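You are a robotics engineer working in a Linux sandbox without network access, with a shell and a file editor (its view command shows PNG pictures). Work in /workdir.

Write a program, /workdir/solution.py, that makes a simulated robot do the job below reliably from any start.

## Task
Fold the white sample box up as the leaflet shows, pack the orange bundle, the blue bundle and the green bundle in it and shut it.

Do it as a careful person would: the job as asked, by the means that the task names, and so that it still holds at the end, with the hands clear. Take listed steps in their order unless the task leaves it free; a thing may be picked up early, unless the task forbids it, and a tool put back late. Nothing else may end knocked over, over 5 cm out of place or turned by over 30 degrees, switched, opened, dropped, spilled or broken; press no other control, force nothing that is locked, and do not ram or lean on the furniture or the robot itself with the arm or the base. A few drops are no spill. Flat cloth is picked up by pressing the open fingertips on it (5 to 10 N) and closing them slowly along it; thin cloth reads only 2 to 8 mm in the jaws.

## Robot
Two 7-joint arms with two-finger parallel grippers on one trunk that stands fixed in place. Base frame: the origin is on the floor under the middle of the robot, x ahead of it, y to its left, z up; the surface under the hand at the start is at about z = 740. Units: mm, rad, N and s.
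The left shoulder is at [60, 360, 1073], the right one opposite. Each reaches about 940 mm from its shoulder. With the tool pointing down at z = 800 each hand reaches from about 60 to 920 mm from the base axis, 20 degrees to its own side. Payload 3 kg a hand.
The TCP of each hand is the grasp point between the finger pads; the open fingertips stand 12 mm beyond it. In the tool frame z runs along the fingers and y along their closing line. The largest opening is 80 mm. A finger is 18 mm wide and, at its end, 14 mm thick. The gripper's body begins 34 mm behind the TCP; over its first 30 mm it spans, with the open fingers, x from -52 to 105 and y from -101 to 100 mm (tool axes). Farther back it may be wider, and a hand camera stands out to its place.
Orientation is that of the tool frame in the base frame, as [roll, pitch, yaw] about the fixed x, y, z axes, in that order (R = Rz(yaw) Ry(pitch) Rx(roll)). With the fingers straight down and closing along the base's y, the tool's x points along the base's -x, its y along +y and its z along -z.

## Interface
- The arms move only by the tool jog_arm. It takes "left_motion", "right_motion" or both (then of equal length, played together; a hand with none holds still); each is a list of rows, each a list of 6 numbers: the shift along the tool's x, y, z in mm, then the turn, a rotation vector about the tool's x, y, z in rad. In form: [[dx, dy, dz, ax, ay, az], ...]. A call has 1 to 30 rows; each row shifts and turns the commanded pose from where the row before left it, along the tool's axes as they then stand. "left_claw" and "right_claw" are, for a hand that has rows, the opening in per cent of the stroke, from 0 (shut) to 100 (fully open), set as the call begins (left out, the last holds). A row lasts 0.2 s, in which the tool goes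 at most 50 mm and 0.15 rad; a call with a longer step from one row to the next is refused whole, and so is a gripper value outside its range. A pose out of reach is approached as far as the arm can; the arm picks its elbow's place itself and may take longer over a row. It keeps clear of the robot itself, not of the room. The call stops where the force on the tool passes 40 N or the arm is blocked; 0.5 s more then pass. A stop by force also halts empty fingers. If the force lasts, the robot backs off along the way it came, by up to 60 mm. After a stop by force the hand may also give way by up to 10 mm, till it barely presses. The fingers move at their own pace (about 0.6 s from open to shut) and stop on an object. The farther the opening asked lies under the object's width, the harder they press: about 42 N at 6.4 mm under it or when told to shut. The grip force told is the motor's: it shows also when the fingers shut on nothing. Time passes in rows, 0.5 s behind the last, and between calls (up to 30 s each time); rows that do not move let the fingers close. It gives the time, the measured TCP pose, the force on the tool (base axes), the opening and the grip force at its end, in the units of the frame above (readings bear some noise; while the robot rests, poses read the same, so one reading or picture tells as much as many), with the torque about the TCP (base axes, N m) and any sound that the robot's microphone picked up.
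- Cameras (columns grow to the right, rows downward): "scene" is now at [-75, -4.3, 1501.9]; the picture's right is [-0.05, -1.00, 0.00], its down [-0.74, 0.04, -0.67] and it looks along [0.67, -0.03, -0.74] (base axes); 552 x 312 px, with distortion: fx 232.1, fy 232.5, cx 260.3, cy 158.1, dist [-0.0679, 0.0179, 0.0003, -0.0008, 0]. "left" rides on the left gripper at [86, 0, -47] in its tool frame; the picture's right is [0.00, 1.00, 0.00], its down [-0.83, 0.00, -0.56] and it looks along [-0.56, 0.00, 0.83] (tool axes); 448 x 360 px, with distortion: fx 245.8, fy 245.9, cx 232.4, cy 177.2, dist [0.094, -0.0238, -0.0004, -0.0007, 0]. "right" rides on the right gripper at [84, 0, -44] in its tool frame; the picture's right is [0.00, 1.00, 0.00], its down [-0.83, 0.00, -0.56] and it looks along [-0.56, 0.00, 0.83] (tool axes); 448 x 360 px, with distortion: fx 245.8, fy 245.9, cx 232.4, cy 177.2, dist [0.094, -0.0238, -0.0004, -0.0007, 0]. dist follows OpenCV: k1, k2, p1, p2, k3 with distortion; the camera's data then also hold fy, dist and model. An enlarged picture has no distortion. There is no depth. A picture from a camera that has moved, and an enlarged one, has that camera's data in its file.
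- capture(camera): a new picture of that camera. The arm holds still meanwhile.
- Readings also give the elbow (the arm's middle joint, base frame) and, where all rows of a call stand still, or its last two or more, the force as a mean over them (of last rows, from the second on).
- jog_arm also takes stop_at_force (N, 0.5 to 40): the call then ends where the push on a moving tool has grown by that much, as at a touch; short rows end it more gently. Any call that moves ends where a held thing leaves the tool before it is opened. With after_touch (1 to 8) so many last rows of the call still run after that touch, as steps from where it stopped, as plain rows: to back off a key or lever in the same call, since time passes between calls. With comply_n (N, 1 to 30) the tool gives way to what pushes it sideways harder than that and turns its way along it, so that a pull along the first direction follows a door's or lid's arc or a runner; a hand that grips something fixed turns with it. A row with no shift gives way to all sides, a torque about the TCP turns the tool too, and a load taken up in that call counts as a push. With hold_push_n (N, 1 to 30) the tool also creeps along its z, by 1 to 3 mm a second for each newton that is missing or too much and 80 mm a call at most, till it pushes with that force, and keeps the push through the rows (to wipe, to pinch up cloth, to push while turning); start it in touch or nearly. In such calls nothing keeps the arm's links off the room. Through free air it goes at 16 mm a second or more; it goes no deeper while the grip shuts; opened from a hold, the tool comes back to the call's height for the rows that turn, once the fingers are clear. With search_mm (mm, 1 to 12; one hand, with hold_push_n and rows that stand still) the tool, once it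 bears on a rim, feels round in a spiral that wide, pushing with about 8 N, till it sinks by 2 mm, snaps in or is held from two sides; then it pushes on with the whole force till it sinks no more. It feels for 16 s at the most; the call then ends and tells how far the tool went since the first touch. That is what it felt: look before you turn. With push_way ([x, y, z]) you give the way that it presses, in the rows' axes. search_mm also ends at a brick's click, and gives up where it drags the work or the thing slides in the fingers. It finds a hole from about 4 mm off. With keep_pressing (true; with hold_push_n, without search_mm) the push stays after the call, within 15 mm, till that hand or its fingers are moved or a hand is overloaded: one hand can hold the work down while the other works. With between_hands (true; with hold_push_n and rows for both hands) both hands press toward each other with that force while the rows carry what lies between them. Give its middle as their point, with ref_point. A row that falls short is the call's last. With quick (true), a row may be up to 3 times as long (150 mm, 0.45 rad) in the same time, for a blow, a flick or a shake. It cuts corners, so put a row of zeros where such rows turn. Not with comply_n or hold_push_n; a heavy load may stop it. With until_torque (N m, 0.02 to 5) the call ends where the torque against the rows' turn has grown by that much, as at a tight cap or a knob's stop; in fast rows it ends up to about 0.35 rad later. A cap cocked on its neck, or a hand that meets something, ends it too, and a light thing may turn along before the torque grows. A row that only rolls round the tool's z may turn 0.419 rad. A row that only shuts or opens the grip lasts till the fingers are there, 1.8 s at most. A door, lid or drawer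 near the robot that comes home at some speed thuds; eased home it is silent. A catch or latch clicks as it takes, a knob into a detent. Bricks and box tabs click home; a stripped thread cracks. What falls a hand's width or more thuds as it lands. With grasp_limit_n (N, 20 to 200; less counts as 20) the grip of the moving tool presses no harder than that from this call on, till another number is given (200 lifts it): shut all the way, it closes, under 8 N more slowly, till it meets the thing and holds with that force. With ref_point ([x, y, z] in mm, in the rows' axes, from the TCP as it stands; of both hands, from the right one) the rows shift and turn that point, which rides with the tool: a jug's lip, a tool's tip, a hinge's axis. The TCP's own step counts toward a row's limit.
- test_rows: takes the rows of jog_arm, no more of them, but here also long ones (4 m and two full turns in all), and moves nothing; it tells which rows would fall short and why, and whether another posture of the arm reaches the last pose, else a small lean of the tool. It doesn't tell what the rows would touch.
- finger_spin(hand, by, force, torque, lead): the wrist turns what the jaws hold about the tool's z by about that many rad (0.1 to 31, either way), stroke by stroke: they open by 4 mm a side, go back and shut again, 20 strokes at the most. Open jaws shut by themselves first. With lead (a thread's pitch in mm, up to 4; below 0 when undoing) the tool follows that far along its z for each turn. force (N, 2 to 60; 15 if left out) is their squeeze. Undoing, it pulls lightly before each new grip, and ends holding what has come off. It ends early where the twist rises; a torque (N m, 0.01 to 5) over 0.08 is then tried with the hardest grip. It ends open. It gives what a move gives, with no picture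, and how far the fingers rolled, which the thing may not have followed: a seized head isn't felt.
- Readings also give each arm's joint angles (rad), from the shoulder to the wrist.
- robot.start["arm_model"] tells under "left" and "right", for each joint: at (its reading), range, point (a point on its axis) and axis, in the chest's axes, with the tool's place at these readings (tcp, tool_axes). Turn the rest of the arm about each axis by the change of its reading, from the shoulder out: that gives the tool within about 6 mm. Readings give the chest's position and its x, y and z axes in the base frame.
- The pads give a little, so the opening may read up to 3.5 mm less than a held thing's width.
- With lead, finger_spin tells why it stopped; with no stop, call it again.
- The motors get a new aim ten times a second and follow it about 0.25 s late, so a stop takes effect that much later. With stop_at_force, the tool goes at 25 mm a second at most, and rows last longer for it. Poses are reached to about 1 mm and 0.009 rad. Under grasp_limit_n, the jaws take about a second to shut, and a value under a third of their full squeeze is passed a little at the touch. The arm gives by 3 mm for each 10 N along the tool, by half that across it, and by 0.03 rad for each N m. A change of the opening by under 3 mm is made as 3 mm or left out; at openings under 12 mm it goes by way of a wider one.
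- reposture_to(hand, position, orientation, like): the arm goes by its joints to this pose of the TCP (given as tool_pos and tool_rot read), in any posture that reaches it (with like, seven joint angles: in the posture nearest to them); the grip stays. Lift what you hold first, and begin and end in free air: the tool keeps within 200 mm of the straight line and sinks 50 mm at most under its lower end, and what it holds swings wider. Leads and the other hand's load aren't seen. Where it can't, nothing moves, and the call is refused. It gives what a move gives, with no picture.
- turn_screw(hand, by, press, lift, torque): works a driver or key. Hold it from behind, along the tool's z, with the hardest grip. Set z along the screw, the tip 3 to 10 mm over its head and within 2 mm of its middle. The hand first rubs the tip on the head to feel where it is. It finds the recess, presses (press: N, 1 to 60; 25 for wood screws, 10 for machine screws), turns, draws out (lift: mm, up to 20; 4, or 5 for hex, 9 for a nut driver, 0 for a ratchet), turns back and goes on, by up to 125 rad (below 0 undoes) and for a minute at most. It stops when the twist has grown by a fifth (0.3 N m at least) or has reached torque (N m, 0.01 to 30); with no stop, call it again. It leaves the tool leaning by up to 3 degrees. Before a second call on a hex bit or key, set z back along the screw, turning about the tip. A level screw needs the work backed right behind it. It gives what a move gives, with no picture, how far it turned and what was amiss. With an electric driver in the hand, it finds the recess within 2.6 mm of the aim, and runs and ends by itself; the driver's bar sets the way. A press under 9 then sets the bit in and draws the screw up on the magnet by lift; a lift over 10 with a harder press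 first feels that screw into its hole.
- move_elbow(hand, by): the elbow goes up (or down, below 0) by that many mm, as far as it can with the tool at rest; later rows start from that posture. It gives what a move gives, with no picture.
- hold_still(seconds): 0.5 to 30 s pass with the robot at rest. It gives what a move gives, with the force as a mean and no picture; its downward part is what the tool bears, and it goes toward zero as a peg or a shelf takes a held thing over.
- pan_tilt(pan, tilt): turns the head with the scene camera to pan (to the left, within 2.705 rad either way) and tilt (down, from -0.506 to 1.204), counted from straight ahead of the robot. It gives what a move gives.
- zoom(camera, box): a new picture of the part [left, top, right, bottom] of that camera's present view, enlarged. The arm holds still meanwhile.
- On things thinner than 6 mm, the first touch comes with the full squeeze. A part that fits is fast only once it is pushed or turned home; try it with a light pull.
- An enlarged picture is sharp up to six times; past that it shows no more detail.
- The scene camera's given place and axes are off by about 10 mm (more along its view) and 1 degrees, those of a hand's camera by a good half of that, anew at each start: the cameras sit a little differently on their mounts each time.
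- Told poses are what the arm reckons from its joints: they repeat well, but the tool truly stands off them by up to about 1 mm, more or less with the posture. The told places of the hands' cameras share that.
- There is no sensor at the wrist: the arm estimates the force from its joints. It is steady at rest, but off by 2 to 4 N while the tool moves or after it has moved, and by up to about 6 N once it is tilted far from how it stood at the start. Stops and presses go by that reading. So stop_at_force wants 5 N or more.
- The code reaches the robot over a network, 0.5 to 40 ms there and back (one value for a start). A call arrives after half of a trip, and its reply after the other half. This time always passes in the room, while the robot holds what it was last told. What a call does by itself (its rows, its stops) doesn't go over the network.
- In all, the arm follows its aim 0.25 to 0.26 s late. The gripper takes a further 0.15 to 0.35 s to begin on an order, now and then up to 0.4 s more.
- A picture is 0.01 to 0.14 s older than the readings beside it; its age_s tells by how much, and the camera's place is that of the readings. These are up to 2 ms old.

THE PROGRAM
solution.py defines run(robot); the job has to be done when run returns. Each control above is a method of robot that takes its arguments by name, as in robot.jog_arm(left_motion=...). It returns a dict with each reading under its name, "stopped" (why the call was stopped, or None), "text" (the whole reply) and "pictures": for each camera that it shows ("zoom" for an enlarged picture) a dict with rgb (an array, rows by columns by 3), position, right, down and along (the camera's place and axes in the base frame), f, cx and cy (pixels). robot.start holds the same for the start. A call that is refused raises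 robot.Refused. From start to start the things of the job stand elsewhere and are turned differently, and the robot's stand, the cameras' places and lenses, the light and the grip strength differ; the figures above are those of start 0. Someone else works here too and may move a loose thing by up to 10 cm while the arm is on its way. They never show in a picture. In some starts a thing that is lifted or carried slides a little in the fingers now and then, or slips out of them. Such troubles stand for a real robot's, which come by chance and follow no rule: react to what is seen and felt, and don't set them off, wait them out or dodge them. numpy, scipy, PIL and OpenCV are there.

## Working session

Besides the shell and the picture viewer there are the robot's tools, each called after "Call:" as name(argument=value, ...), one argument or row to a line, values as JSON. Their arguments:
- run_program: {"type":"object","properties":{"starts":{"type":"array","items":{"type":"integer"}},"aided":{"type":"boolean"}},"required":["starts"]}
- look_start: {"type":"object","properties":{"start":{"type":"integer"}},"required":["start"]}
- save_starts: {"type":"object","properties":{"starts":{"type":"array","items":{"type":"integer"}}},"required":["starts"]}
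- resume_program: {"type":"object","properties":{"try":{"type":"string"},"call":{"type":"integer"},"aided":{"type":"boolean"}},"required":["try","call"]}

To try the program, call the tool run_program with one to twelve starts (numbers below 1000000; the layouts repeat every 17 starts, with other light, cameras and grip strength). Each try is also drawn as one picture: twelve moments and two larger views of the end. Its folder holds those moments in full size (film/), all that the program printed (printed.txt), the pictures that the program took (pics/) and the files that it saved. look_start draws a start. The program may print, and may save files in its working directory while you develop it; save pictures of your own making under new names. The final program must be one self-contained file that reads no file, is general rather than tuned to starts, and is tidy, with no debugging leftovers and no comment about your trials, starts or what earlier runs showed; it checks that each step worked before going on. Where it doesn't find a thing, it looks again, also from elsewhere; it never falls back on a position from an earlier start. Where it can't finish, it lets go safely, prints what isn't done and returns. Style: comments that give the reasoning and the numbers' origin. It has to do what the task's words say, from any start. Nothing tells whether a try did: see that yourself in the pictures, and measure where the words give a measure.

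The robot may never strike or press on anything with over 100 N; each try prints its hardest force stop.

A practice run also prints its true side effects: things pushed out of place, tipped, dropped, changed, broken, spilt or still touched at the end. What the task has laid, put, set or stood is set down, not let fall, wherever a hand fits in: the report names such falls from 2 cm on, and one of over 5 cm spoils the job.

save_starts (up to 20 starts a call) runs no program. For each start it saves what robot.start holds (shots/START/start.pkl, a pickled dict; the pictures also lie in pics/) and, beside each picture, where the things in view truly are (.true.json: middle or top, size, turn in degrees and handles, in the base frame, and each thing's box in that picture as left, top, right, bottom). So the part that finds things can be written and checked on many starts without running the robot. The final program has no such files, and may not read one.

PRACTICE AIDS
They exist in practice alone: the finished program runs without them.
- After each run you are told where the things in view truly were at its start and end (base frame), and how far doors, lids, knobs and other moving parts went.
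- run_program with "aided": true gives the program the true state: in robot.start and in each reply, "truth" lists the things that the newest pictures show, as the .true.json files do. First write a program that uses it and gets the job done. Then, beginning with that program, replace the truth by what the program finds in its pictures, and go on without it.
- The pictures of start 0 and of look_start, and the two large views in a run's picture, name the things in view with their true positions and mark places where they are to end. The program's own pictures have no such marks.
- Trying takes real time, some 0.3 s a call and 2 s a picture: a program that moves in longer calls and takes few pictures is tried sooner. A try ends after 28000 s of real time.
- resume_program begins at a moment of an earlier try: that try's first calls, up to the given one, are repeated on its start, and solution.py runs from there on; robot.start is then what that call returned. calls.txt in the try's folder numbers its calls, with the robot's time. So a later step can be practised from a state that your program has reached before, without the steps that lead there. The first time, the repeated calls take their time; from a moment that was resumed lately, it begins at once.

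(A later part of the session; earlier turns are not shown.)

View /workdir/v/a.png

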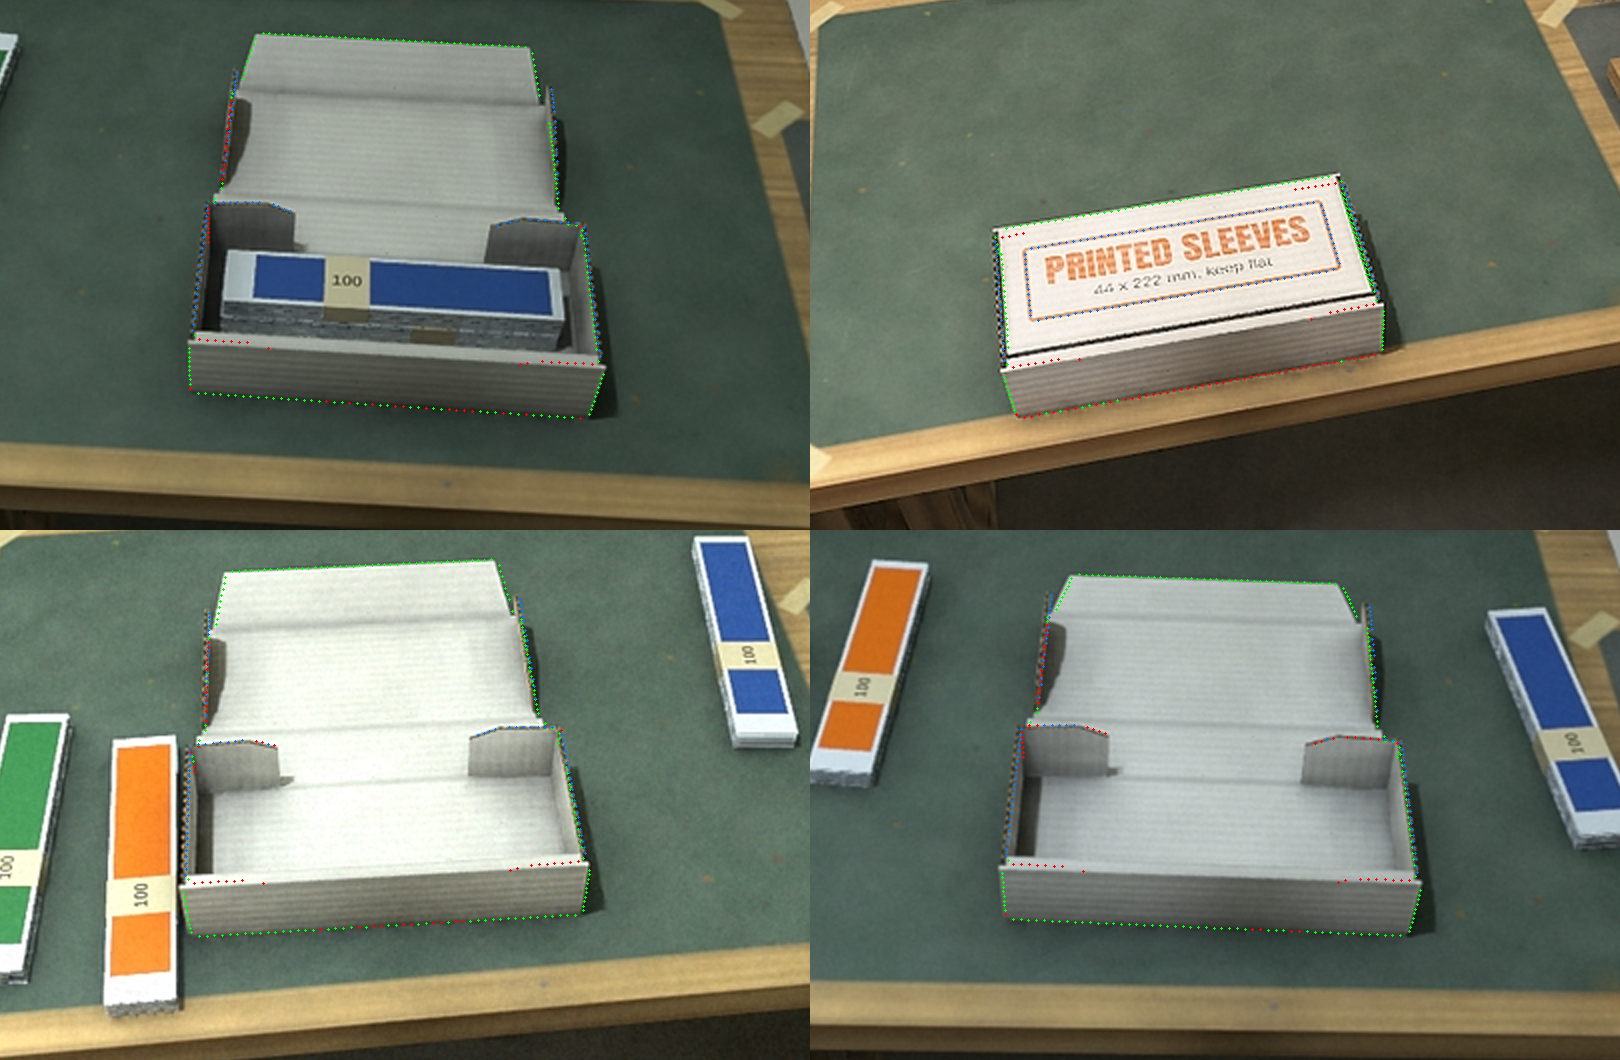

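```bash
cd /workdir && wc -l src/*.py && cat src/p1.py src/p2.py
```

```text
   64 src/dev.py
   90 src/p1.py
  372 src/p2.py
  215 src/p3.py
  766 src/p4.py
 1507 total
"""Fold the white sample box, pack the three bundles in it and shut it.

Lengths are in mm, angles in degrees.  The box frame has its origin on the table under the
middle of the box's floor, with u toward the lid, v to the left of that and z up.  A hand is
named by the sign of its side: +1 is the left one, -1 the right one.
"""
import contextlib
import itertools
import re

import cv2
import numpy as np
from scipy.optimize import least_squares
from scipy.spatial.transform import Rotation

X, Y, Z = np.eye(3)
TABLE = 740.0


class Trouble(Exception):
    """A step did not go as it should."""


def vec(*parts):
    return np.array(parts, float)


def sin(angle):
    return np.sin(np.radians(angle))


def cos(angle):
    return np.cos(np.radians(angle))


def heading(angle):
    return vec(cos(angle), sin(angle))


def turn(axis, angle):
    return Rotation.from_rotvec(np.radians(angle) * np.asarray(axis, float)).as_matrix()


def wrap(angle, period=360):
    return (angle + period / 2) % period - period / 2


def place(pose, points):
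    """Points given in the frame of a thing that lies at (x, y, yaw), in the base frame."""
    return np.asarray(points, float) @ turn(Z, pose[2]).T + vec(pose[0], pose[1], TABLE)


# ---------------------------------------------------------------- the box and the bundles

# The die-cut as measured on rectified pictures of the flat blank.  The card is 3 mm thick
# and folds about its middle layer.
HALF = 1.5
FLOOR_U, FLOOR_V = 61.4, 126.3
WALL = 53.1
EAR_U, SIDE_V, WING_V = 58.5, 179.5, 166.8
LID_U, LID_V, TUCK_U, END_U = 114.5, 122.3, 227.5, 272.7
MIDDLE = vec(50, 0, 0)
BUNDLE = vec(222, 44, 16)


def both_sides(outline):
    return outline + [(u, -v) for u, v in outline[::-1]]


# Name: (parent, a point of the crease, its axis such that a positive angle folds up, outline).
PANELS = {
    "floor": (None, None, None, both_sides([(-FLOOR_U, FLOOR_V), (FLOOR_U, FLOOR_V)])),
    "front wall": ("floor", (-FLOOR_U, 0), Y, both_sides([(-114.3, 127.5), (-FLOOR_U, 127.5)])),
    "wall top": ("front wall", (-114.3, 0), Y, both_sides([(-121.3, 123.6), (-114.3, 123.6)])),
    "inner wall": ("wall top", (-121.3, 0), Y, both_sides(
        [(-172.4, 52.5), (-175.4, 54), (-175.4, 85.5), (-172.4, 87), (-172.4, 120.8),
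         (-121.3, 123.6)])),
    "back wall": ("floor", (FLOOR_U, 0), -Y, both_sides([(FLOOR_U, FLOOR_V), (LID_U, FLOOR_V)])),
    "lid": ("back wall", (LID_U, 0), -Y, both_sides([(LID_U, LID_V), (TUCK_U, LID_V)])),
    "tuck": ("lid", (TUCK_U, 0), -Y, both_sides([(TUCK_U, 117.5), (END_U, 105.7)])),
}
for _s in (1, -1):
    PANELS["side", _s] = ("floor", (0, _s * FLOOR_V), _s * X, [
        (u, _s * v) for u, v in ((-EAR_U, FLOOR_V), (EAR_U, FLOOR_V), (EAR_U, SIDE_V), (-EAR_U, SIDE_V))])
    PANELS["wing", _s] = ("lid", (0, _s * LID_V), _s * X, [
        (u, _s * v) for u, v in ((121, LID_V), (221.7, LID_V), (203.5, WING_V), (170.5, WING_V),
                                 (151.5, 157.2), (137.5, 148), (127.5, 138.5), (122.3, 130))])
    for _e in (1, -1):
        PANELS["ear", _s, _e] = (("side", _s), (_e * EAR_U, 0), -_e * Y, [
            (_e * u, _s * v) for u, v in ((EAR_U, 129), (118.3, 129), (118.3, 167.5), (98.3, 177.5), (EAR_U, 177.5))])


def outline_edges(outline, spacing, z=0):
    """Edge samples along a closed outline, clear of its corners.

    A sample is three points: one on the edge, one 1 mm outward and one 1 mm along it.
    """
    corners = np.array([(*corner, z) for corner in outline], float)
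    following = np.roll(corners, -1, 0)
    up = np.sign(np.cross(corners, following)[:, 2].sum()) * Z
    edges = []
    for a, b in zip(corners, following):
        length = np.linalg.norm(b - a)
        along = (b - a) / length
        for distance in np.linspace(0, length, int(length / spacing) + 2)[1:-1]:
            point = a + distance * along
            edges.append([point, point + np.cross(along, up), point + along])
    return np.array(edges)


def flat_map():
    """For each square millimetre of the flat blank, the number of its panel (0 outside)."""
    labels = np.zeros((600, 600), np.uint8)
    for number, panel in enumerate(PANELS.values(), 1):
        cv2.fillPoly(labels, [np.int32(np.round(np.array(panel[3]) + 300))], number)
    return labels


FLAT_MAP = flat_map()
RIMS = {name: outline_edges(panel[3], 5) for name, panel in PANELS.items()}

# The orange frame that is printed on the lid's outside.
PRINT = outline_edges(both_sides([(138, 106), (204, 106)]), 5, -HALF)


def panel_at(points):
    u, v = np.clip(points[:, :2] + 300.5, 0, 599).astype(int).T
    return FLAT_MAP[v, u]


def panel_frames(folds):
    """For each panel, the (rotation, shift) from the flat blank to the folded box."""
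    frames = {"floor": (np.eye(3), HALF * Z)}
    for name, (parent, point, axis, _) in PANELS.items():
        if parent:
            rotation, shift = frames[parent]
            fold, point = turn(axis, folds.get(name, 0)), vec(*point, 0)
            frames[name] = rotation @ fold, shift + rotation @ (point - fold @ point)
    return frames


def first_hit(frames, eye, points):
    """How far behind each point its sight line first meets card (below 0: in front of it)."""
    distance = np.linalg.norm(points - eye, axis=1)
    nearest = np.full(len(points), np.inf)
    for number, name in enumerate(PANELS, 1):
        rotation, shift = frames[name]
        start, ways = (eye - shift) @ rotation, (points - eye) @ rotation / distance[:, None]
        slope = np.copysign(np.maximum(np.abs(ways[:, 2]), 1e-6), ways[:, 2])
        reach = (np.copysign(HALF, start[2]) - start[2]) / slope
        met = (panel_at(start + reach[:, None] * ways) == number) & (reach > 0)
        nearest[met] = np.minimum(nearest, reach)[met]
    return nearest - distance


def box_edges(folds, eye, names=PANELS):
    """The edges where white faces end against the table, as seen from the eye (box frame)."""
    frames = panel_frames(folds)
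    edges = []
    for name in names:
        rotation, shift = frames[name]
        sight = (eye - shift) @ rotation - RIMS[name][:, 0]
        shows = np.abs(sight[:, 2]) > 0.15 * np.linalg.norm(sight, axis=1)
        face = RIMS[name] + (HALF * np.sign(sight[:, 2:]) * Z)[:, None]
        edges.append((face @ rotation.T + shift)[shows])
    edges = np.concatenate(edges)
    points, outward = edges[:, 0], edges[:, 1] - edges[:, 0]
    own, near, far = first_hit(frames, eye, np.vstack([points + d * outward for d in (-2, 2.5, 6)])).reshape(3, -1)
    return edges[(own > -2) & np.isinf(near) & np.isinf(far)]


def box_cuts(folds, eye, names=PANELS):
    """The brown lines that face the eye: the raised panels' cut edges and the print (box frame)."""
    frames = panel_frames(folds)
    cuts = []
    for name in names:
        rotation, shift = frames[name]
        rim = RIMS[name]
        outward, sight = rim[:, 1] - rim[:, 0], (eye - shift) @ rotation - rim[:, 0]
        shows = np.sum(sight * outward, 1) > 0.45 * np.linalg.norm(sight, axis=1)
        shows &= panel_at(rim[:, 0] + 1.5 * outward) == 0
        cuts.append((np.stack([rim[:, 0], rim[:, 0] + Z, rim[:, 2]], 1) @ rotation.T + shift)[shows])
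        if name == "lid" and ((eye - shift) @ rotation)[2] < -0.3 * np.linalg.norm(eye):
            cuts.append(PRINT @ rotation.T + shift)
    cuts = np.concatenate(cuts)
    return cuts[(cuts[:, 0, 2] > 10) & (first_hit(frames, eye, cuts[:, 0]) > -5)]


# ---------------------------------------------------------------- pictures

class View:
    """A picture and its camera.  fix corrects the camera's told place: a small turn (rad)
    and a shift, both in the camera's own axes."""

    def __init__(self, picture, fix=np.zeros(6)):
        self.rgb = np.asarray(picture["rgb"], np.float32)
        # The weakest of the three colours tells white card from wood, mat and print alike.
        self.white = cv2.GaussianBlur(self.rgb.min(2), (0, 0), 0.6)
        self.brown = cv2.GaussianBlur(np.log((self.rgb[..., 0] + 15) / (self.rgb[..., 2] + 15)), (0, 0), 0.7)
        self.told_axes = np.array([picture["right"], picture["down"], picture["along"]], float)
        self.told_eye = np.array(picture["position"], float)
        self.focal = vec(picture["f"], picture.get("fy", picture["f"]))
        self.centre = vec(picture["cx"], picture["cy"])
        self.lens = np.array(picture.get("dist", np.zeros(5)), float)
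        self.correct(fix)

    def correct(self, fix):
        self.axes = Rotation.from_rotvec(fix[:3]).as_matrix() @ self.told_axes
        self.eye = self.told_eye + fix[3:] @ self.told_axes

    def eye_in(self, pose):
        return (self.eye - vec(pose[0], pose[1], TABLE)) @ turn(Z, pose[2])

    def project(self, points):
        ray = (points - self.eye) @ self.axes.T
        depth = np.maximum(ray[..., 2], 1)
        x, y = np.clip(ray[..., 0] / depth, -1.6, 1.6), np.clip(ray[..., 1] / depth, -1.6, 1.6)
        k1, k2, p1, p2, k3 = self.lens
        r2 = x * x + y * y
        radial = 1 + r2 * (k1 + r2 * (k2 + r2 * k3))
        bent = np.stack([x * radial + 2 * p1 * x * y + p2 * (r2 + 2 * x * x),
                         y * radial + 2 * p2 * x * y + p1 * (r2 + 2 * y * y)], -1)
        return bent * self.focal + self.centre

    def shows(self, pixels):
        return np.all((pixels >= 1) & (pixels <= vec(*self.white.shape[::-1]) - 2), -1)

    def sample(self, image, pixels):
        pixels = pixels.astype(np.float32)
        return cv2.remap(image, pixels[..., 0], pixels[..., 1], cv2.INTER_LINEAR,
                         borderMode=cv2.BORDER_REPLICATE)

    def from_above(self, image, xs, ys, z=0):
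        """The image laid flat on a level plane, rows along x and columns along y."""
        pixels = self.project(np.stack(np.broadcast_arrays(xs[:, None], ys, TABLE + z), -1))
        return self.sample(image, pixels), self.shows(pixels)

    def peaks(self, edges, window, image, spread, response):
        """Where, within window px across each edge, the response to the image's profile is
        greatest.  Gives the pixels found, the edges' normals in the picture and the responses."""
        pixels, normals = edge_normals(self.project(edges))
        offsets = np.arange(-window - 0.5, window + 0.6, 0.5)
        along = (normals[:, ::-1] * [-1, 1])[:, None]

        def profile(shift):
            lines = pixels[:, None] + (offsets + shift)[:, None] * normals[:, None]
            return np.mean([self.sample(image, lines + d * along) for d in range(-spread, spread + 1)], 0)

        if not len(edges):
            return pixels, normals, np.zeros(0)
        strength, height = response(profile)
        rows, best = np.arange(len(edges)), strength[:, 1:-1].argmax(1) + 1
        before, peak, after = (strength[rows, best + k] for k in (-1, 0, 1))
        fine = np.clip((after - before) / np.maximum(4 * peak - 2 * before - 2 * after, 1e-4), -1, 1)
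        found = pixels + (offsets[best] + 0.5 * fine)[:, None] * normals
        return found, normals, height[rows, best] * self.shows(found)

    def steps(self, edges, window, image=None):
        """Drops from bright to dark.  A true edge loses 45 % of its brightness within 2 px,
        which counts as 1; grain and creases lose a tenth."""
        def response(profile):
            inside, outside = profile(-1), profile(1)
            return inside - outside, (inside - outside) / (inside + 10) / 0.45

        return self.peaks(edges, window, self.white if image is None else image, 1, response)

    def ridges(self, cuts, window):
        """Brown lines.  A cut edge is a sixth browner than what lies beside it, which counts as 1."""
        def response(profile):
            beside = 2 + 2 * self.focal[0] / np.linalg.norm(cuts[0, 0] - self.eye)
            middle, flanks = profile(0), np.array([profile(-beside), profile(beside)])
            return middle - flanks.mean(0), (middle - flanks.max(0)) * 6

        # Averaged over a whole wave of the corrugation.
        return self.peaks(cuts, window, self.brown, 3, response)


def edge_normals(edges):
    """Points and outward unit normals of edge samples that were brought into a plane."""
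    along = edges[:, 2, :2] - edges[:, 0, :2]
    normals = along[:, ::-1] * [1, -1] / (np.linalg.norm(along, axis=1)[:, None] + 1e-9)
    return edges[:, 0, :2], normals * np.sign(np.sum(normals * (edges[:, 1] - edges[:, 0])[:, :2], 1))[:, None]


# From this response on, a step or a ridge is taken as seen.
CLEAR = 0.35


def search(view, image, edges, centre, reach, yaws, step=4):
    """The poses near centre at which the edges best meet drops in the image, best first."""
    span, margin = int(reach / step), int(np.abs(edges).max() * 2 / step) + 2
    grid = step * np.arange(-span - margin, span + margin + 1)
    top, shown = view.from_above(cv2.GaussianBlur(image, (0, 0), 0.7), centre[0] + grid, centre[1] + grid)
    slope_x, slope_y = np.gradient(cv2.GaussianBlur(np.log(top + 15), (0, 0), 1.1))
    # Clipping makes the score count edges met instead of favouring a few harsh ones.
    drops = [np.clip(-slope_x * cos(a) - slope_y * sin(a), -0.05, 0.1) * shown for a in np.arange(0, 360, 15)]
    results = []
    for yaw in yaws:
        rays = place((*centre[:2], yaw), edges) - view.eye
        points, normals = edge_normals(view.eye + rays * (TABLE - view.eye[2]) / rays[..., 2:])
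        cells = np.clip(np.round((points - centre[:2]) / step).astype(int) + margin, 0, 2 * margin)
        ways = np.round(np.degrees(np.arctan2(normals[:, 1], normals[:, 0])) / 15).astype(int) % 24
        score = sum(drops[way][i:i + 2 * span + 1, j:j + 2 * span + 1] for (i, j), way in zip(cells, ways))
        i, j = np.unravel_index(score.argmax(), score.shape)
        results.append((score[i, j], vec(centre[0] + step * (i - span), centre[1] + step * (j - span), yaw)))
    return [pose for _, pose in sorted(results, key=lambda result: -result[0])]


def fit_pose(view, edges, pose, windows=(5, 3, 2, 2), image=None, cuts=np.zeros((0, 3, 3))):
    """Refine a pose on the picture; also gives the share of edges and cuts that agree."""
    start, points = np.array(pose, float), np.concatenate([edges[:, 0], cuts[:, 0]])
    for window in windows:
        found, normals, height = map(np.concatenate, zip(view.steps(place(pose, edges), window, image),
                                                         view.ridges(place(pose, cuts), window)))
        # Shaded faces give weak steps that are easily mistaken, so strong ones count more.
        weights = (height > CLEAR) * np.clip(height, 0, 1) ** 1.5

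        def misses(guess):
            return np.sum((view.project(place(guess, points)) - found) * normals, 1)

        def costs(guess):
            # The slight pull toward the start keeps what the picture doesn't show.
            return np.r_[weights * np.arctan(misses(guess) * 3 / window), 0.03 * (guess - start)]

        pose = least_squares(costs, pose).x
    return pose, np.mean((height > CLEAR) & (np.abs(misses(pose)) < 0.6 * windows[-1]))


def fit_box(view, folds, pose, windows=(5, 3, 2, 2), unsure=()):
    """Refine the box's pose on all its panels but the unsure ones."""
    eye, names = view.eye_in(pose), [name for name in PANELS if name not in unsure]
    return fit_pose(view, box_edges(folds, eye, names), pose, windows, cuts=box_cuts(folds, eye, names))


def find_box(view, folds, centre, reach, yaws, windows=(5, 3, 2, 2)):
    """The box's pose near centre and the share of its outline that the picture confirms."""
    results = []
    for yaw_group in np.array_split(yaws, 1 + len(yaws) // 16):
        edges = box_edges(folds, view.eye_in((*centre[:2], yaw_group.mean())))
        pose = search(view, view.white, edges[::3], centre, reach, yaw_group)[0]
        results.append(fit_box(view, folds, pose, windows))
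    return max(results, key=lambda result: result[1])


def calibrate(shots, pose):
    """Find the flat blank's true pose and every camera's fix from (camera, view) pairs.

    The cameras are told wrong by some 10 mm, but the arms' own poses are good.  A hand
    camera's error turns with the hand while the blank stays, so pictures from several sides
    tell the two apart; the blank in turn is the target that sets the scene camera right.
    Also gives the share of edges that agree in the worst picture.
    """
    cameras = sorted({camera for camera, _ in shots})
    told_error = vec(0.015, 0.015, 0.015, 8, 8, 8)
    seen_at = [find_box(view, {}, pose, 60, pose[2] + np.arange(-4.0, 4.1, 2))[0] for _, view in shots]
    guess = np.r_[pose, np.zeros(7 * len(cameras))]

    def misses(guess):
        for (camera, view), (points, found, normals) in zip(shots, matches):
            own = guess[3:].reshape(-1, 7)[cameras.index(camera)]
            view.correct(own[:6] * told_error)
            # The last number of a camera is how far, in px, white bleeds past its edge.
            yield np.sum((view.project(place(guess[:3], points)) - found) * normals, 1) + 0.3 * own[6]

    for window in (6, 4, 2, 2):
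        matches, counts = [], []
        for (_, view), seen in zip(shots, seen_at):
            edges = box_edges({}, view.eye_in(seen))
            found, normals, height = view.steps(place(seen, edges), window)
            clear = height > CLEAR
            matches.append((edges[clear, 0], found[clear], normals[clear]))
            counts.append(max(50, view.shows(found).sum()))
        guess = least_squares(lambda guess: np.concatenate([*misses(guess), guess[3:]]), guess,
                              loss="soft_l1" if window == 6 else "cauchy", f_scale=window / 4).x
        agree = min(np.sum(np.abs(miss) < 1.2) / count for miss, count in zip(misses(guess), counts))
        seen_at = [guess[:3]] * len(shots)
    return guess[:3], dict(zip(cameras, guess[3:].reshape(-1, 7)[:, :6] * told_error)), agree


def fit_folds(view, pose, folds, *choices):
    """Measure fold angles by trying them; a choice is (names, angles to try for all of them).

    Gives the folds that fit best and how clearly those panels' edges show there (0 to 1).
    """
    names = [name for group, _ in choices for name in group]
    results = []
    for angles in itertools.product(*(angles for _, angles in choices)):
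        tried = {**folds, **{name: angle for (group, _), angle in zip(choices, angles) for name in group}}
        seen = np.r_[view.steps(place(pose, box_edges(tried, view.eye_in(pose), names)), 0)[2],
                     view.ridges(place(pose, box_cuts(tried, view.eye_in(pose), names)), 0)[2]]
        clearness = np.clip(seen, -0.3, 1).sum() / (len(seen) + 4)
        results.append((tried, clearness))
    return max(results, key=lambda result: result[1])


def rectangle(u0, u1, half_width):
    return both_sides([(u0, half_width), (u1, half_width)])


def inward(edges):
    """The same edges for a shape that is darker than what lies round it."""
    return np.stack([edges[:, 0], 2 * edges[:, 0] - edges[:, 1], edges[:, 2]], 1)


# The top of a bundle, measured on rectified pictures: white, with two coloured fields that
# the paper band parts.
FIELDS = np.concatenate([outline_edges(rectangle(*ends, 18.8), 4, BUNDLE[2])
                         for ends in ((-91, -44.5), (-14.5, 103.5))])
BUNDLE_RIM = outline_edges(rectangle(-111, 111, 22), 4, BUNDLE[2])


def balanced(view, white):
    """The picture's three colours without the camera's cast; white is the card's colour."""
    return cv2.split(cv2.GaussianBlur(view.rgb, (0, 0), 0.7) * np.float32(white.mean() / white) + 8)


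def colourfulness(view, colour, white):
    """An image that is bright where the picture has a bundle's colour."""
    red, green, blue = balanced(view, white)
    ratio = {"orange": np.minimum(red / green, green / blue),
             "blue": blue / np.maximum(red, green),
             "green": green / np.maximum(red, blue)}[colour]
    return 100 * np.clip(ratio, 1, 2) ** 2


def find_bundle(view, colour, white, centre, reach, yaws, height=0):
    """A bundle's pose with its underside at that height, and the share of edges that agree."""
    image = colourfulness(view, colour, white)
    fields, rim = FIELDS + height * Z, BUNDLE_RIM + height * Z
    results = []
    for pose in search(view, image, fields[::2], centre, reach, yaws, 3)[:4]:
        pose, coloured = fit_pose(view, fields, pose, (4, 2), image)
        pose, bordered = fit_pose(view, np.concatenate([inward(fields), rim]), pose, (2, 1.5))
        results.append((pose, coloured * bordered))
    pose, share = max(results, key=lambda result: result[1])
    return pose, np.sqrt(share)


# The work mat is this deep, and the table's front edge lies this far before it.
MAT_DEPTH, MAT_MARGIN = 460, 32


def find_mat(view, white, centre):
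    """The pose of the middle of the mat's front edge and its half width, or None.

    The robot faces its table squarely.  The mat is what lies round centre as far as the
    first strips of bare wood.
    """
    red, green, blue = balanced(view, white)
    orange = cv2.dilate(np.uint8(red > 1.55 * green), np.ones((5, 5), np.uint8))
    wood = np.float32((red > 1.1 * green) & (red > 1.4 * blue) & (orange == 0))
    outward = np.arange(100.0, 480, 2)

    def first_wood(start, way, half_width):
        across = np.arange(-half_width, half_width, 5.0)[:, None] * np.cross(Z, way)
        share = view.sample(wood, view.project(vec(*start, TABLE) + outward[:, None, None] * way + across)).mean(1)
        onset = np.r_[0, 0, share[4:] - share[:-4], 0, 0] > 0.2
        return outward[onset.argmax()] + 2 if onset.any() else np.nan

    front = centre[0] - first_wood(centre[:2], -X, 300)
    left, right = (first_wood((front + MAT_DEPTH / 2, centre[1]), way, 200) for way in (Y, -Y))
    return None if np.isnan(left + right) else (vec(front, centre[1] + (left - right) / 2, 0), (left + right) / 2)
```

```bash
cd /workdir && cat src/p3.py src/dev.py mk.sh
```

```text
# ---------------------------------------------------------------- the arms

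NAME = {1: "left", -1: "right"}
# Fingers straight down and closing along y, with the hand's camera toward the robot.
DOWN = np.diag([-1.0, 1, -1])
# The fingertips stand this far beyond the TCP; a finger is this thick at its end.
TIP, FINGER = 12, 13.5
# Where a hand waits: out of the scene camera's sight of the mat.  The joints (the same for
# both, as the arms are mirrored) put the elbow outward, since the forearms meet otherwise.
HOME, HOME_JOINTS = vec(500, 420, 1000), [-1.88, 0.88, 1.85, 2.44, -0.91, 1.22, -1.04]
# With the tool upright a hand gets 797 mm from the axis of its shoulder.
SHOULDER, REACH = vec(60, 360), 780


def across(hand, lean=0, tilt=0):
    """Tool axes with the jaws closing along x and the camera on the hand's own side.

    lean tips the hand back toward the robot, tilt out to its own side.
    """
    return turn(Y, -lean) @ turn(X, -hand * tilt) @ turn(Z, -90 * hand) @ DOWN


def on_finger(hand, ahead, up=0):
    """For a hand held across, the point ahead of the jaws' middle and up from the tips."""
    return vec(0, hand * ahead, TIP - up)


def shifted(pose, by):
    return pose[0] + by, pose[1]


def reaches(hand, points):
    return np.linalg.norm(points[..., :2] - SHOULDER * [1, hand], axis=-1) < REACH


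def shortfall(reply):
    """What a reply says of poses that were missed by more than the arm gives anyway."""
    text = " ".join(f"{key}: {reply[key]}" for key in reply if "out of reach" in key)
    misses = re.findall(r"short by ([\d.]+) mm and ([\d.]+) rad", text)
    return "" if misses and all(float(mm) < 3 and float(rad) < 0.1 for mm, rad in misses) else text


class Arms:
    """Moves the tools through poses, each a (position, axes) of the TCP in the base frame."""

    def __init__(self, robot):
        self.robot, self.reply, self.heard = robot, robot.start, ""
        self.aim = {hand: self.pose(hand) for hand in NAME}

    def call(self, control, **arguments):
        try:
            reply = getattr(self.robot, control)(**arguments)
        except self.robot.Refused as refusal:
            raise Trouble(f"{control} was refused: {refusal}") from refusal
        if "left_tool_pos" in reply:
            self.reply = reply
        self.heard += reply.get("heard") or ""
        return reply

    def reading(self, hand, what):
        return np.array(self.reply[f"{NAME[hand]}_{what}"], float)

    def pose(self, hand):
        return self.reading(hand, "tool_pos"), Rotation.from_euler("xyz", self.reading(hand, "tool_rot")).as_matrix()

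    def lag(self, hand):
        """How far the tool is from its aim; the arm gives, so this also tells of a contact."""
        return self.pose(hand)[0] - self.aim[hand][0]

    def take_aim(self, hand):
        """After a stop, the robot's aim is where the tool would be without its load: the arm
        gives 0.3 mm a newton along the tool and half that across it."""
        position, axes = self.pose(hand)
        self.aim[hand] = position - axes @ (vec(0.15, 0.15, 0.3) * (self.reading(hand, "wrist_force") @ axes)), axes

    def wait(self, seconds):
        self.call("hold_still", seconds=seconds)

    def move(self, paths, jaws=None, step=30, swing=8, still=0, carrying=False, **options):
        """Take each hand through its list of poses, by at most step mm and swing degrees a row.

        jaws gives openings in mm, still adds rows at rest.  Tells whether a touch that was
        asked for ended the move; any other stop or a pose not reached is trouble.
        """
        rows = self.rows(paths, step, swing, still)
        claws = {f"{NAME[hand]}_claw": opening / 0.8 for hand, opening in (jaws or {}).items()}
        while rows:
            motions = {f"{NAME[hand]}_motion": [] for hand in paths}
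            for row in rows[:30]:
                for hand, (position, axes) in row.items():
                    last_position, last_axes = self.aim[hand]
                    spin = Rotation.from_matrix(last_axes.T @ axes).as_rotvec()
                    motions[f"{NAME[hand]}_motion"].append(np.r_[(position - last_position) @ last_axes, spin].tolist())
                    self.aim[hand] = position, axes
            reply = self.call("jog_arm", **motions, **claws, **options)
            stop = reply["stopped"] or shortfall(reply)
            if not stop:
                rows, claws = rows[30:], {}
                continue
            for hand in paths:
                self.take_aim(hand)
            if "held thing" in stop and not carrying:
                # Card that only lay between the jaws has come clear of them; go on.
                rest = rows[min(int(re.search(r"row (\d+)", stop)[1]), len(rows) - 1):]
                rows, claws = self.rows({hand: [row[hand] for row in rest] for hand in paths}, step, swing, 0), {}
            elif "stop_at_force" in options and "grown" in stop:
                return True
            else:
                raise Trouble(stop)
        return False

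    def rows(self, paths, step, swing, still):
        """The poses between, one {hand: pose} a row; the hands pass their poses together."""
        rows, here = [], {hand: self.aim[hand] for hand in paths}
        for index in range(max(map(len, paths.values()))):
            goal = {hand: path[min(index, len(path) - 1)] for hand, path in paths.items()}
            shift = {hand: goal[hand][0] - here[hand][0] for hand in paths}
            spin = {hand: Rotation.from_matrix(here[hand][1].T @ goal[hand][1]).as_rotvec() for hand in paths}
            count = int(max(max(np.linalg.norm(shift[hand]) / step, np.degrees(np.linalg.norm(spin[hand])) / swing)
                            for hand in paths) - 1e-6) + 1
            rows += [{hand: (here[hand][0] + share * shift[hand],
                             here[hand][1] @ Rotation.from_rotvec(share * spin[hand]).as_matrix()) for hand in paths}
                     for share in np.arange(1, count + 1) / count]
            here = goal
        return rows + [here] * still

    def fly(self, paths, jaws=None, **options):
        """A quick move through free air, put right if the robot's aim has drifted from ours."""
        self.move(paths, jaws, step=48, **options)
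        adrift = [hand for hand in paths if np.linalg.norm(self.lag(hand)) > 2
                  or np.abs(self.pose(hand)[1] - self.aim[hand][1]).max() > 0.015]
        if adrift:
            self.aim.update({hand: self.pose(hand) for hand in adrift})
            self.move({hand: paths[hand][-1:] for hand in adrift}, **options)

    def grip(self, hand, opening, **options):
        """Work the jaws on the spot and give the opening that they come to."""
        self.move({hand: [self.aim[hand]]}, {hand: opening}, still=4, **options)
        return float(self.reading(hand, "opening"))

    def back_off(self, hand, by):
        """Leave a contact.  A press or a hold moves the robot's aim, so ours is taken anew."""
        self.aim[hand] = self.pose(hand)
        self.move({hand: [shifted(self.aim[hand], by)]}, still=1)
        self.aim[hand] = self.pose(hand)

    def let_go(self):
        """From any state, free the fingers and draw them out the way they point."""
        for hand in NAME:
            self.aim[hand] = self.pose(hand)
            if self.aim[hand][0][2] < TABLE + 230:
                with contextlib.suppress(Trouble):
                    # Empty shut jaws stay shut, lest they push the card beside them.
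                    if self.reading(hand, "opening") > 1:
                        self.grip(hand, min(80, self.reading(hand, "opening") + 16), grasp_limit_n=200)
                    self.back_off(hand, -70 * self.aim[hand][1][:, 2])
                    self.back_off(hand, 60 * Z)

    def home(self):
        goals = {hand: (HOME * [1, hand, 1], across(hand)) for hand in NAME}
        with contextlib.suppress(Trouble):
            self.fly({hand: [goal] for hand, goal in goals.items()})
        for hand, (position, axes) in goals.items():
            if np.abs(self.reading(hand, "joint angles") - HOME_JOINTS).max() > 0.2:
                self.call("reposture_to", hand=NAME[hand], position=position.tolist(), like=HOME_JOINTS,
                          orientation=Rotation.from_matrix(axes).as_euler("xyz").tolist())
                self.aim[hand] = self.pose(hand)


# ---------------------------------------------------------------- room on the table

# A patch is (u from, u to, v from, v to).  A claim is a pose with patches in its frame.
BUNDLE_POINTS = np.array([(u, v, 0) for u in np.linspace(-111, 111, 13) for v in (-22, 22)])
GRIP_POINTS = np.array([(u, v, 0) for u in (-12, 12) for v in (-42, 42)])
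BUNDLE_PATCH, GRIP_PATCH = (-111, 111, -22, 22), (-12, 12, -42, 42)


def footprint(folds):
    """The patches that the box's panels cover."""
    patches = []
    for name, (rotation, shift) in panel_frames(folds).items():
        u, v, _ = (np.array([(*corner, 0) for corner in PANELS[name][3]]) @ rotation.T + shift).T
        patches.append((u.min(), u.max(), v.min(), v.max()))
    return patches


def finger_patch(side, u, edge):
    """What the shut fingers take up when they come down beside a flap's edge."""
    return (u - 11, u + 11, *sorted((side * edge, side * (edge + 6 + 2 * FINGER))))


def gap(points, claims):
    """The least distance from each set of points (the last axis but one) to the claims."""
    least = np.inf
    for pose, patches in claims:
        local = (points[..., :2] - pose[:2]) @ turn(Z, pose[2])[:2, :2]
        for u0, u1, v0, v1 in patches:
            beyond = np.maximum(np.maximum(vec(u0, v0) - local, local - vec(u1, v1)), 0)
            least = np.minimum(least, np.hypot(beyond[..., 0], beyond[..., 1]).min(-1))
    return least


def slide_path(start, goal):
    """Box poses from start to goal, with the turn made about its middle, where it needs least room."""
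    first = vec(*place(start, MIDDLE)[:2], start[2])
    last = vec(*place(goal, MIDDLE)[:2], start[2] + wrap(goal[2] - start[2]))
    stops = [first, last]
    if abs(last[2] - first[2]) > 45:
        # A long turn is made on the spot and further forward, which leaves the mat's back
        # corners to the bundles.
        stops[1:1] = [vec(last[0] - 45, last[1], yaw) for yaw in (first[2], last[2])]
    stages = np.concatenate([np.linspace(a, b, 4 + int(abs(b[2] - a[2]) / 8)) for a, b in zip(stops, stops[1:])])
    return [stage - turn(Z, stage[2]) @ MIDDLE for stage in stages]


# ---- development trace (not part of the final program)
import sys, pickle, traceback
np.set_printoptions(precision=1,suppress=True,linewidth=200)
_lf=open('log.txt','w')
def LOG(*a): print(*a,file=_lf,flush=True)
def print(*a,_p=print,**k):
    _p(*a,**k)
    if 'file' not in k: LOG('PRINT',*a)
_SH={'right front ear':'RF','right back ear':'RB','left front ear':'LF','left back ear':'LB','right side':'RS','left side':'LS','front wall':'FW','wall top':'WT','inner wall':'IW','back wall':'BW','lid':'LID','lid flap':'TK','right lid wing':'RW','left lid wing':'LW'}
_pk=open('states.pkl','wb'); _LIM=np.array([[-2.862,2.862],[-1.728,1.728],[-2.862,2.862],[0.105,3.037],[-2.862,2.862],[-0.576,3.124],[-3.648,2.077]])
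_T={}; _N=[0]; _J=[None]; _BASE=0
def _where():
    st=[f for f in traceback.extract_stack()[:-2] if f.name not in('go','fly','move','call','grip','back_off','wait','attempt','run','<lambda>','action','done','_w','_call','<listcomp>','<module>') and 'solution' in f.filename]
    return '%s:%d'%(st[-1].name,st[-1].lineno) if st else '?'
def _call(self,control,_o=Arms.call,**kw):
    r=_o(self,control,**kw); _N[0]+=1; ch=[]
    for t in r.get('truth') or []:
        n=t['name']
        if n=='white sample box': k,v='box',(*map(int,t['centre'][:2]),int(t['yaw']+90),t['tilt'])
        elif n[17:] in _SH and 'now' in t: k,v=_SH[n[17:]],round(t['now'],1)
        elif n.endswith('bundle') and 'goal' not in n: k,v=n[:2],(*map(int,t['centre']),int(t['yaw']),t['tilt'])
        else: continue
        if k not in _T or (abs(_T[k]-v)>.45 if not isinstance(v,tuple) else _T[k]!=v): _T[k]=v; ch.append('%s=%s'%(k,str(v).replace(' ','')))
    if control in('capture','zoom'):
        j=_J[0]; pic=dict(list(r['pictures'].values())[0] if control=='capture' else r['pictures']['zoom']); pic['rgb']=np.array(pic['rgb'],np.uint8)
        if j is not None and r.get('truth'): pickle.dump(dict(call=_N[0],pic=pic,T=dict(_T),where=[f.name for f in traceback.extract_stack() if 'solution' in f.filename],folds=dict(j.folds),box=j.box,fix=j.fix,white=j.white,bundles=dict(j.bundles),cam=kw['camera']),_pk); _pk.flush()
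        if not ch: return r
    s=''
    for h in NAME:
        if NAME[h]+'_motion' in kw: s+=' %s F%s d%s o%.1f'%(NAME[h][0],self.reading(h,'wrist_force').round().astype(int),self.lag(h),self.reading(h,'opening'))
        q=self.reading(h,'joint angles'); m=np.minimum(q-_LIM[:,0],_LIM[:,1]-q)
        if NAME[h]+'_motion' in kw and m.min()<.15: s+=' LIM%d:%.2f'%(m.argmin()+1,m.min())
    LOG('#%d t%.0f %s%s'%(_N[0],self.reply['time_s'],_where(),s if control=='jog_arm' else ' '+control),*ch,*(['STOP',r['stopped'][:140]] if r.get('stopped') else []),*(['HEARD',r['heard']] if r.get('heard') else []),*['SHORT '+k[:5]+r[k] for k in r if 'out of reach' in k])
    return r
Arms.call=_call
def _trace(name,fmt):
    o=globals()[name]
    def _w(*a,**k):
        r=o(*a,**k); LOG('  SEE',_where(),name,fmt(r,a)); return r
    globals()[name]=_w
_trace('calibrate',lambda r,a:'%s %.2f'%(r[0],r[2]))
_trace('find_mat',lambda r,a:r)
_trace('find_bundle',lambda r,a:'%s %s %.2f'%(a[1],*r))
_K={('ear',-1,-1):'RF',('ear',-1,1):'RB',('ear',1,-1):'LF',('ear',1,1):'LB',('side',-1):'RS',('side',1):'LS','front wall':'FW','back wall':'BW','lid':'LID','tuck':'TK',('wing',-1):'RW',('wing',1):'LW'}
_trace('fit_folds',lambda r,a:'%s %.2f'%(' '.join('%s %s(%s)'%(_K[g[0]],float(r[0][g[0]]),_T.get(_K[g[0]])) for g,_ in a[3:]),r[1]))
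def _rf(self,*a,_o=Eyes.refind_box):
    r=_o(self,*a); t=_T.get('box'); e=wrap(r[0]-vec(*t[:3])-[.5,.5*np.sign(t[1]),0]) if t else r[0]
    LOG('  SEE',sys._getframe(1).f_code.co_name,'box %s %.2f'%r,'err',e,'BAD' if t and np.abs(e).max()>2.2 else 'ok'); return r
Eyes.refind_box=_rf
def _init(self,robot,_o=Eyes.__init__): _o(self,robot); _J[0]=self
Eyes.__init__=_init
def _mark(name):
    o=getattr(Job,name)
    def _w(self,*a,**k):
        LOG('STAGE',name,'call',_N[0],'STATE',repr({k:(v.round(2).tolist() if isinstance(v,np.ndarray) else {q:np.round(w,5).tolist() for q,w in v.items()} if isinstance(v,dict) else float(v) if isinstance(v,np.floating) else v) for k,v in vars(self).items() if k not in('arms','scene')}))
        return o(self,*a,**k)
    setattr(Job,name,_w)
for _n in('fold_sides','fold_ears','fold_front','fold_lid_flaps','pack','shut'): _mark(_n)
def resume(robot,state,call):
    j=Job(robot); _N[0]=call
    for k,v in state.items(): setattr(j,k,np.array(v) if k in('box','mat','white') else {q:np.array(w) if k!='folds' else w for q,w in v.items()} if isinstance(v,dict) else v)
    j.scene=j.picture('scene'); return j
cd /workdir; cat src/p[1-4].py src/dev.py $1 > solution.py; python3 -m pyflakes solution.py 2>/dev/null | head; python3 -c "import ast;ast.parse(open('solution.py').read())"
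```

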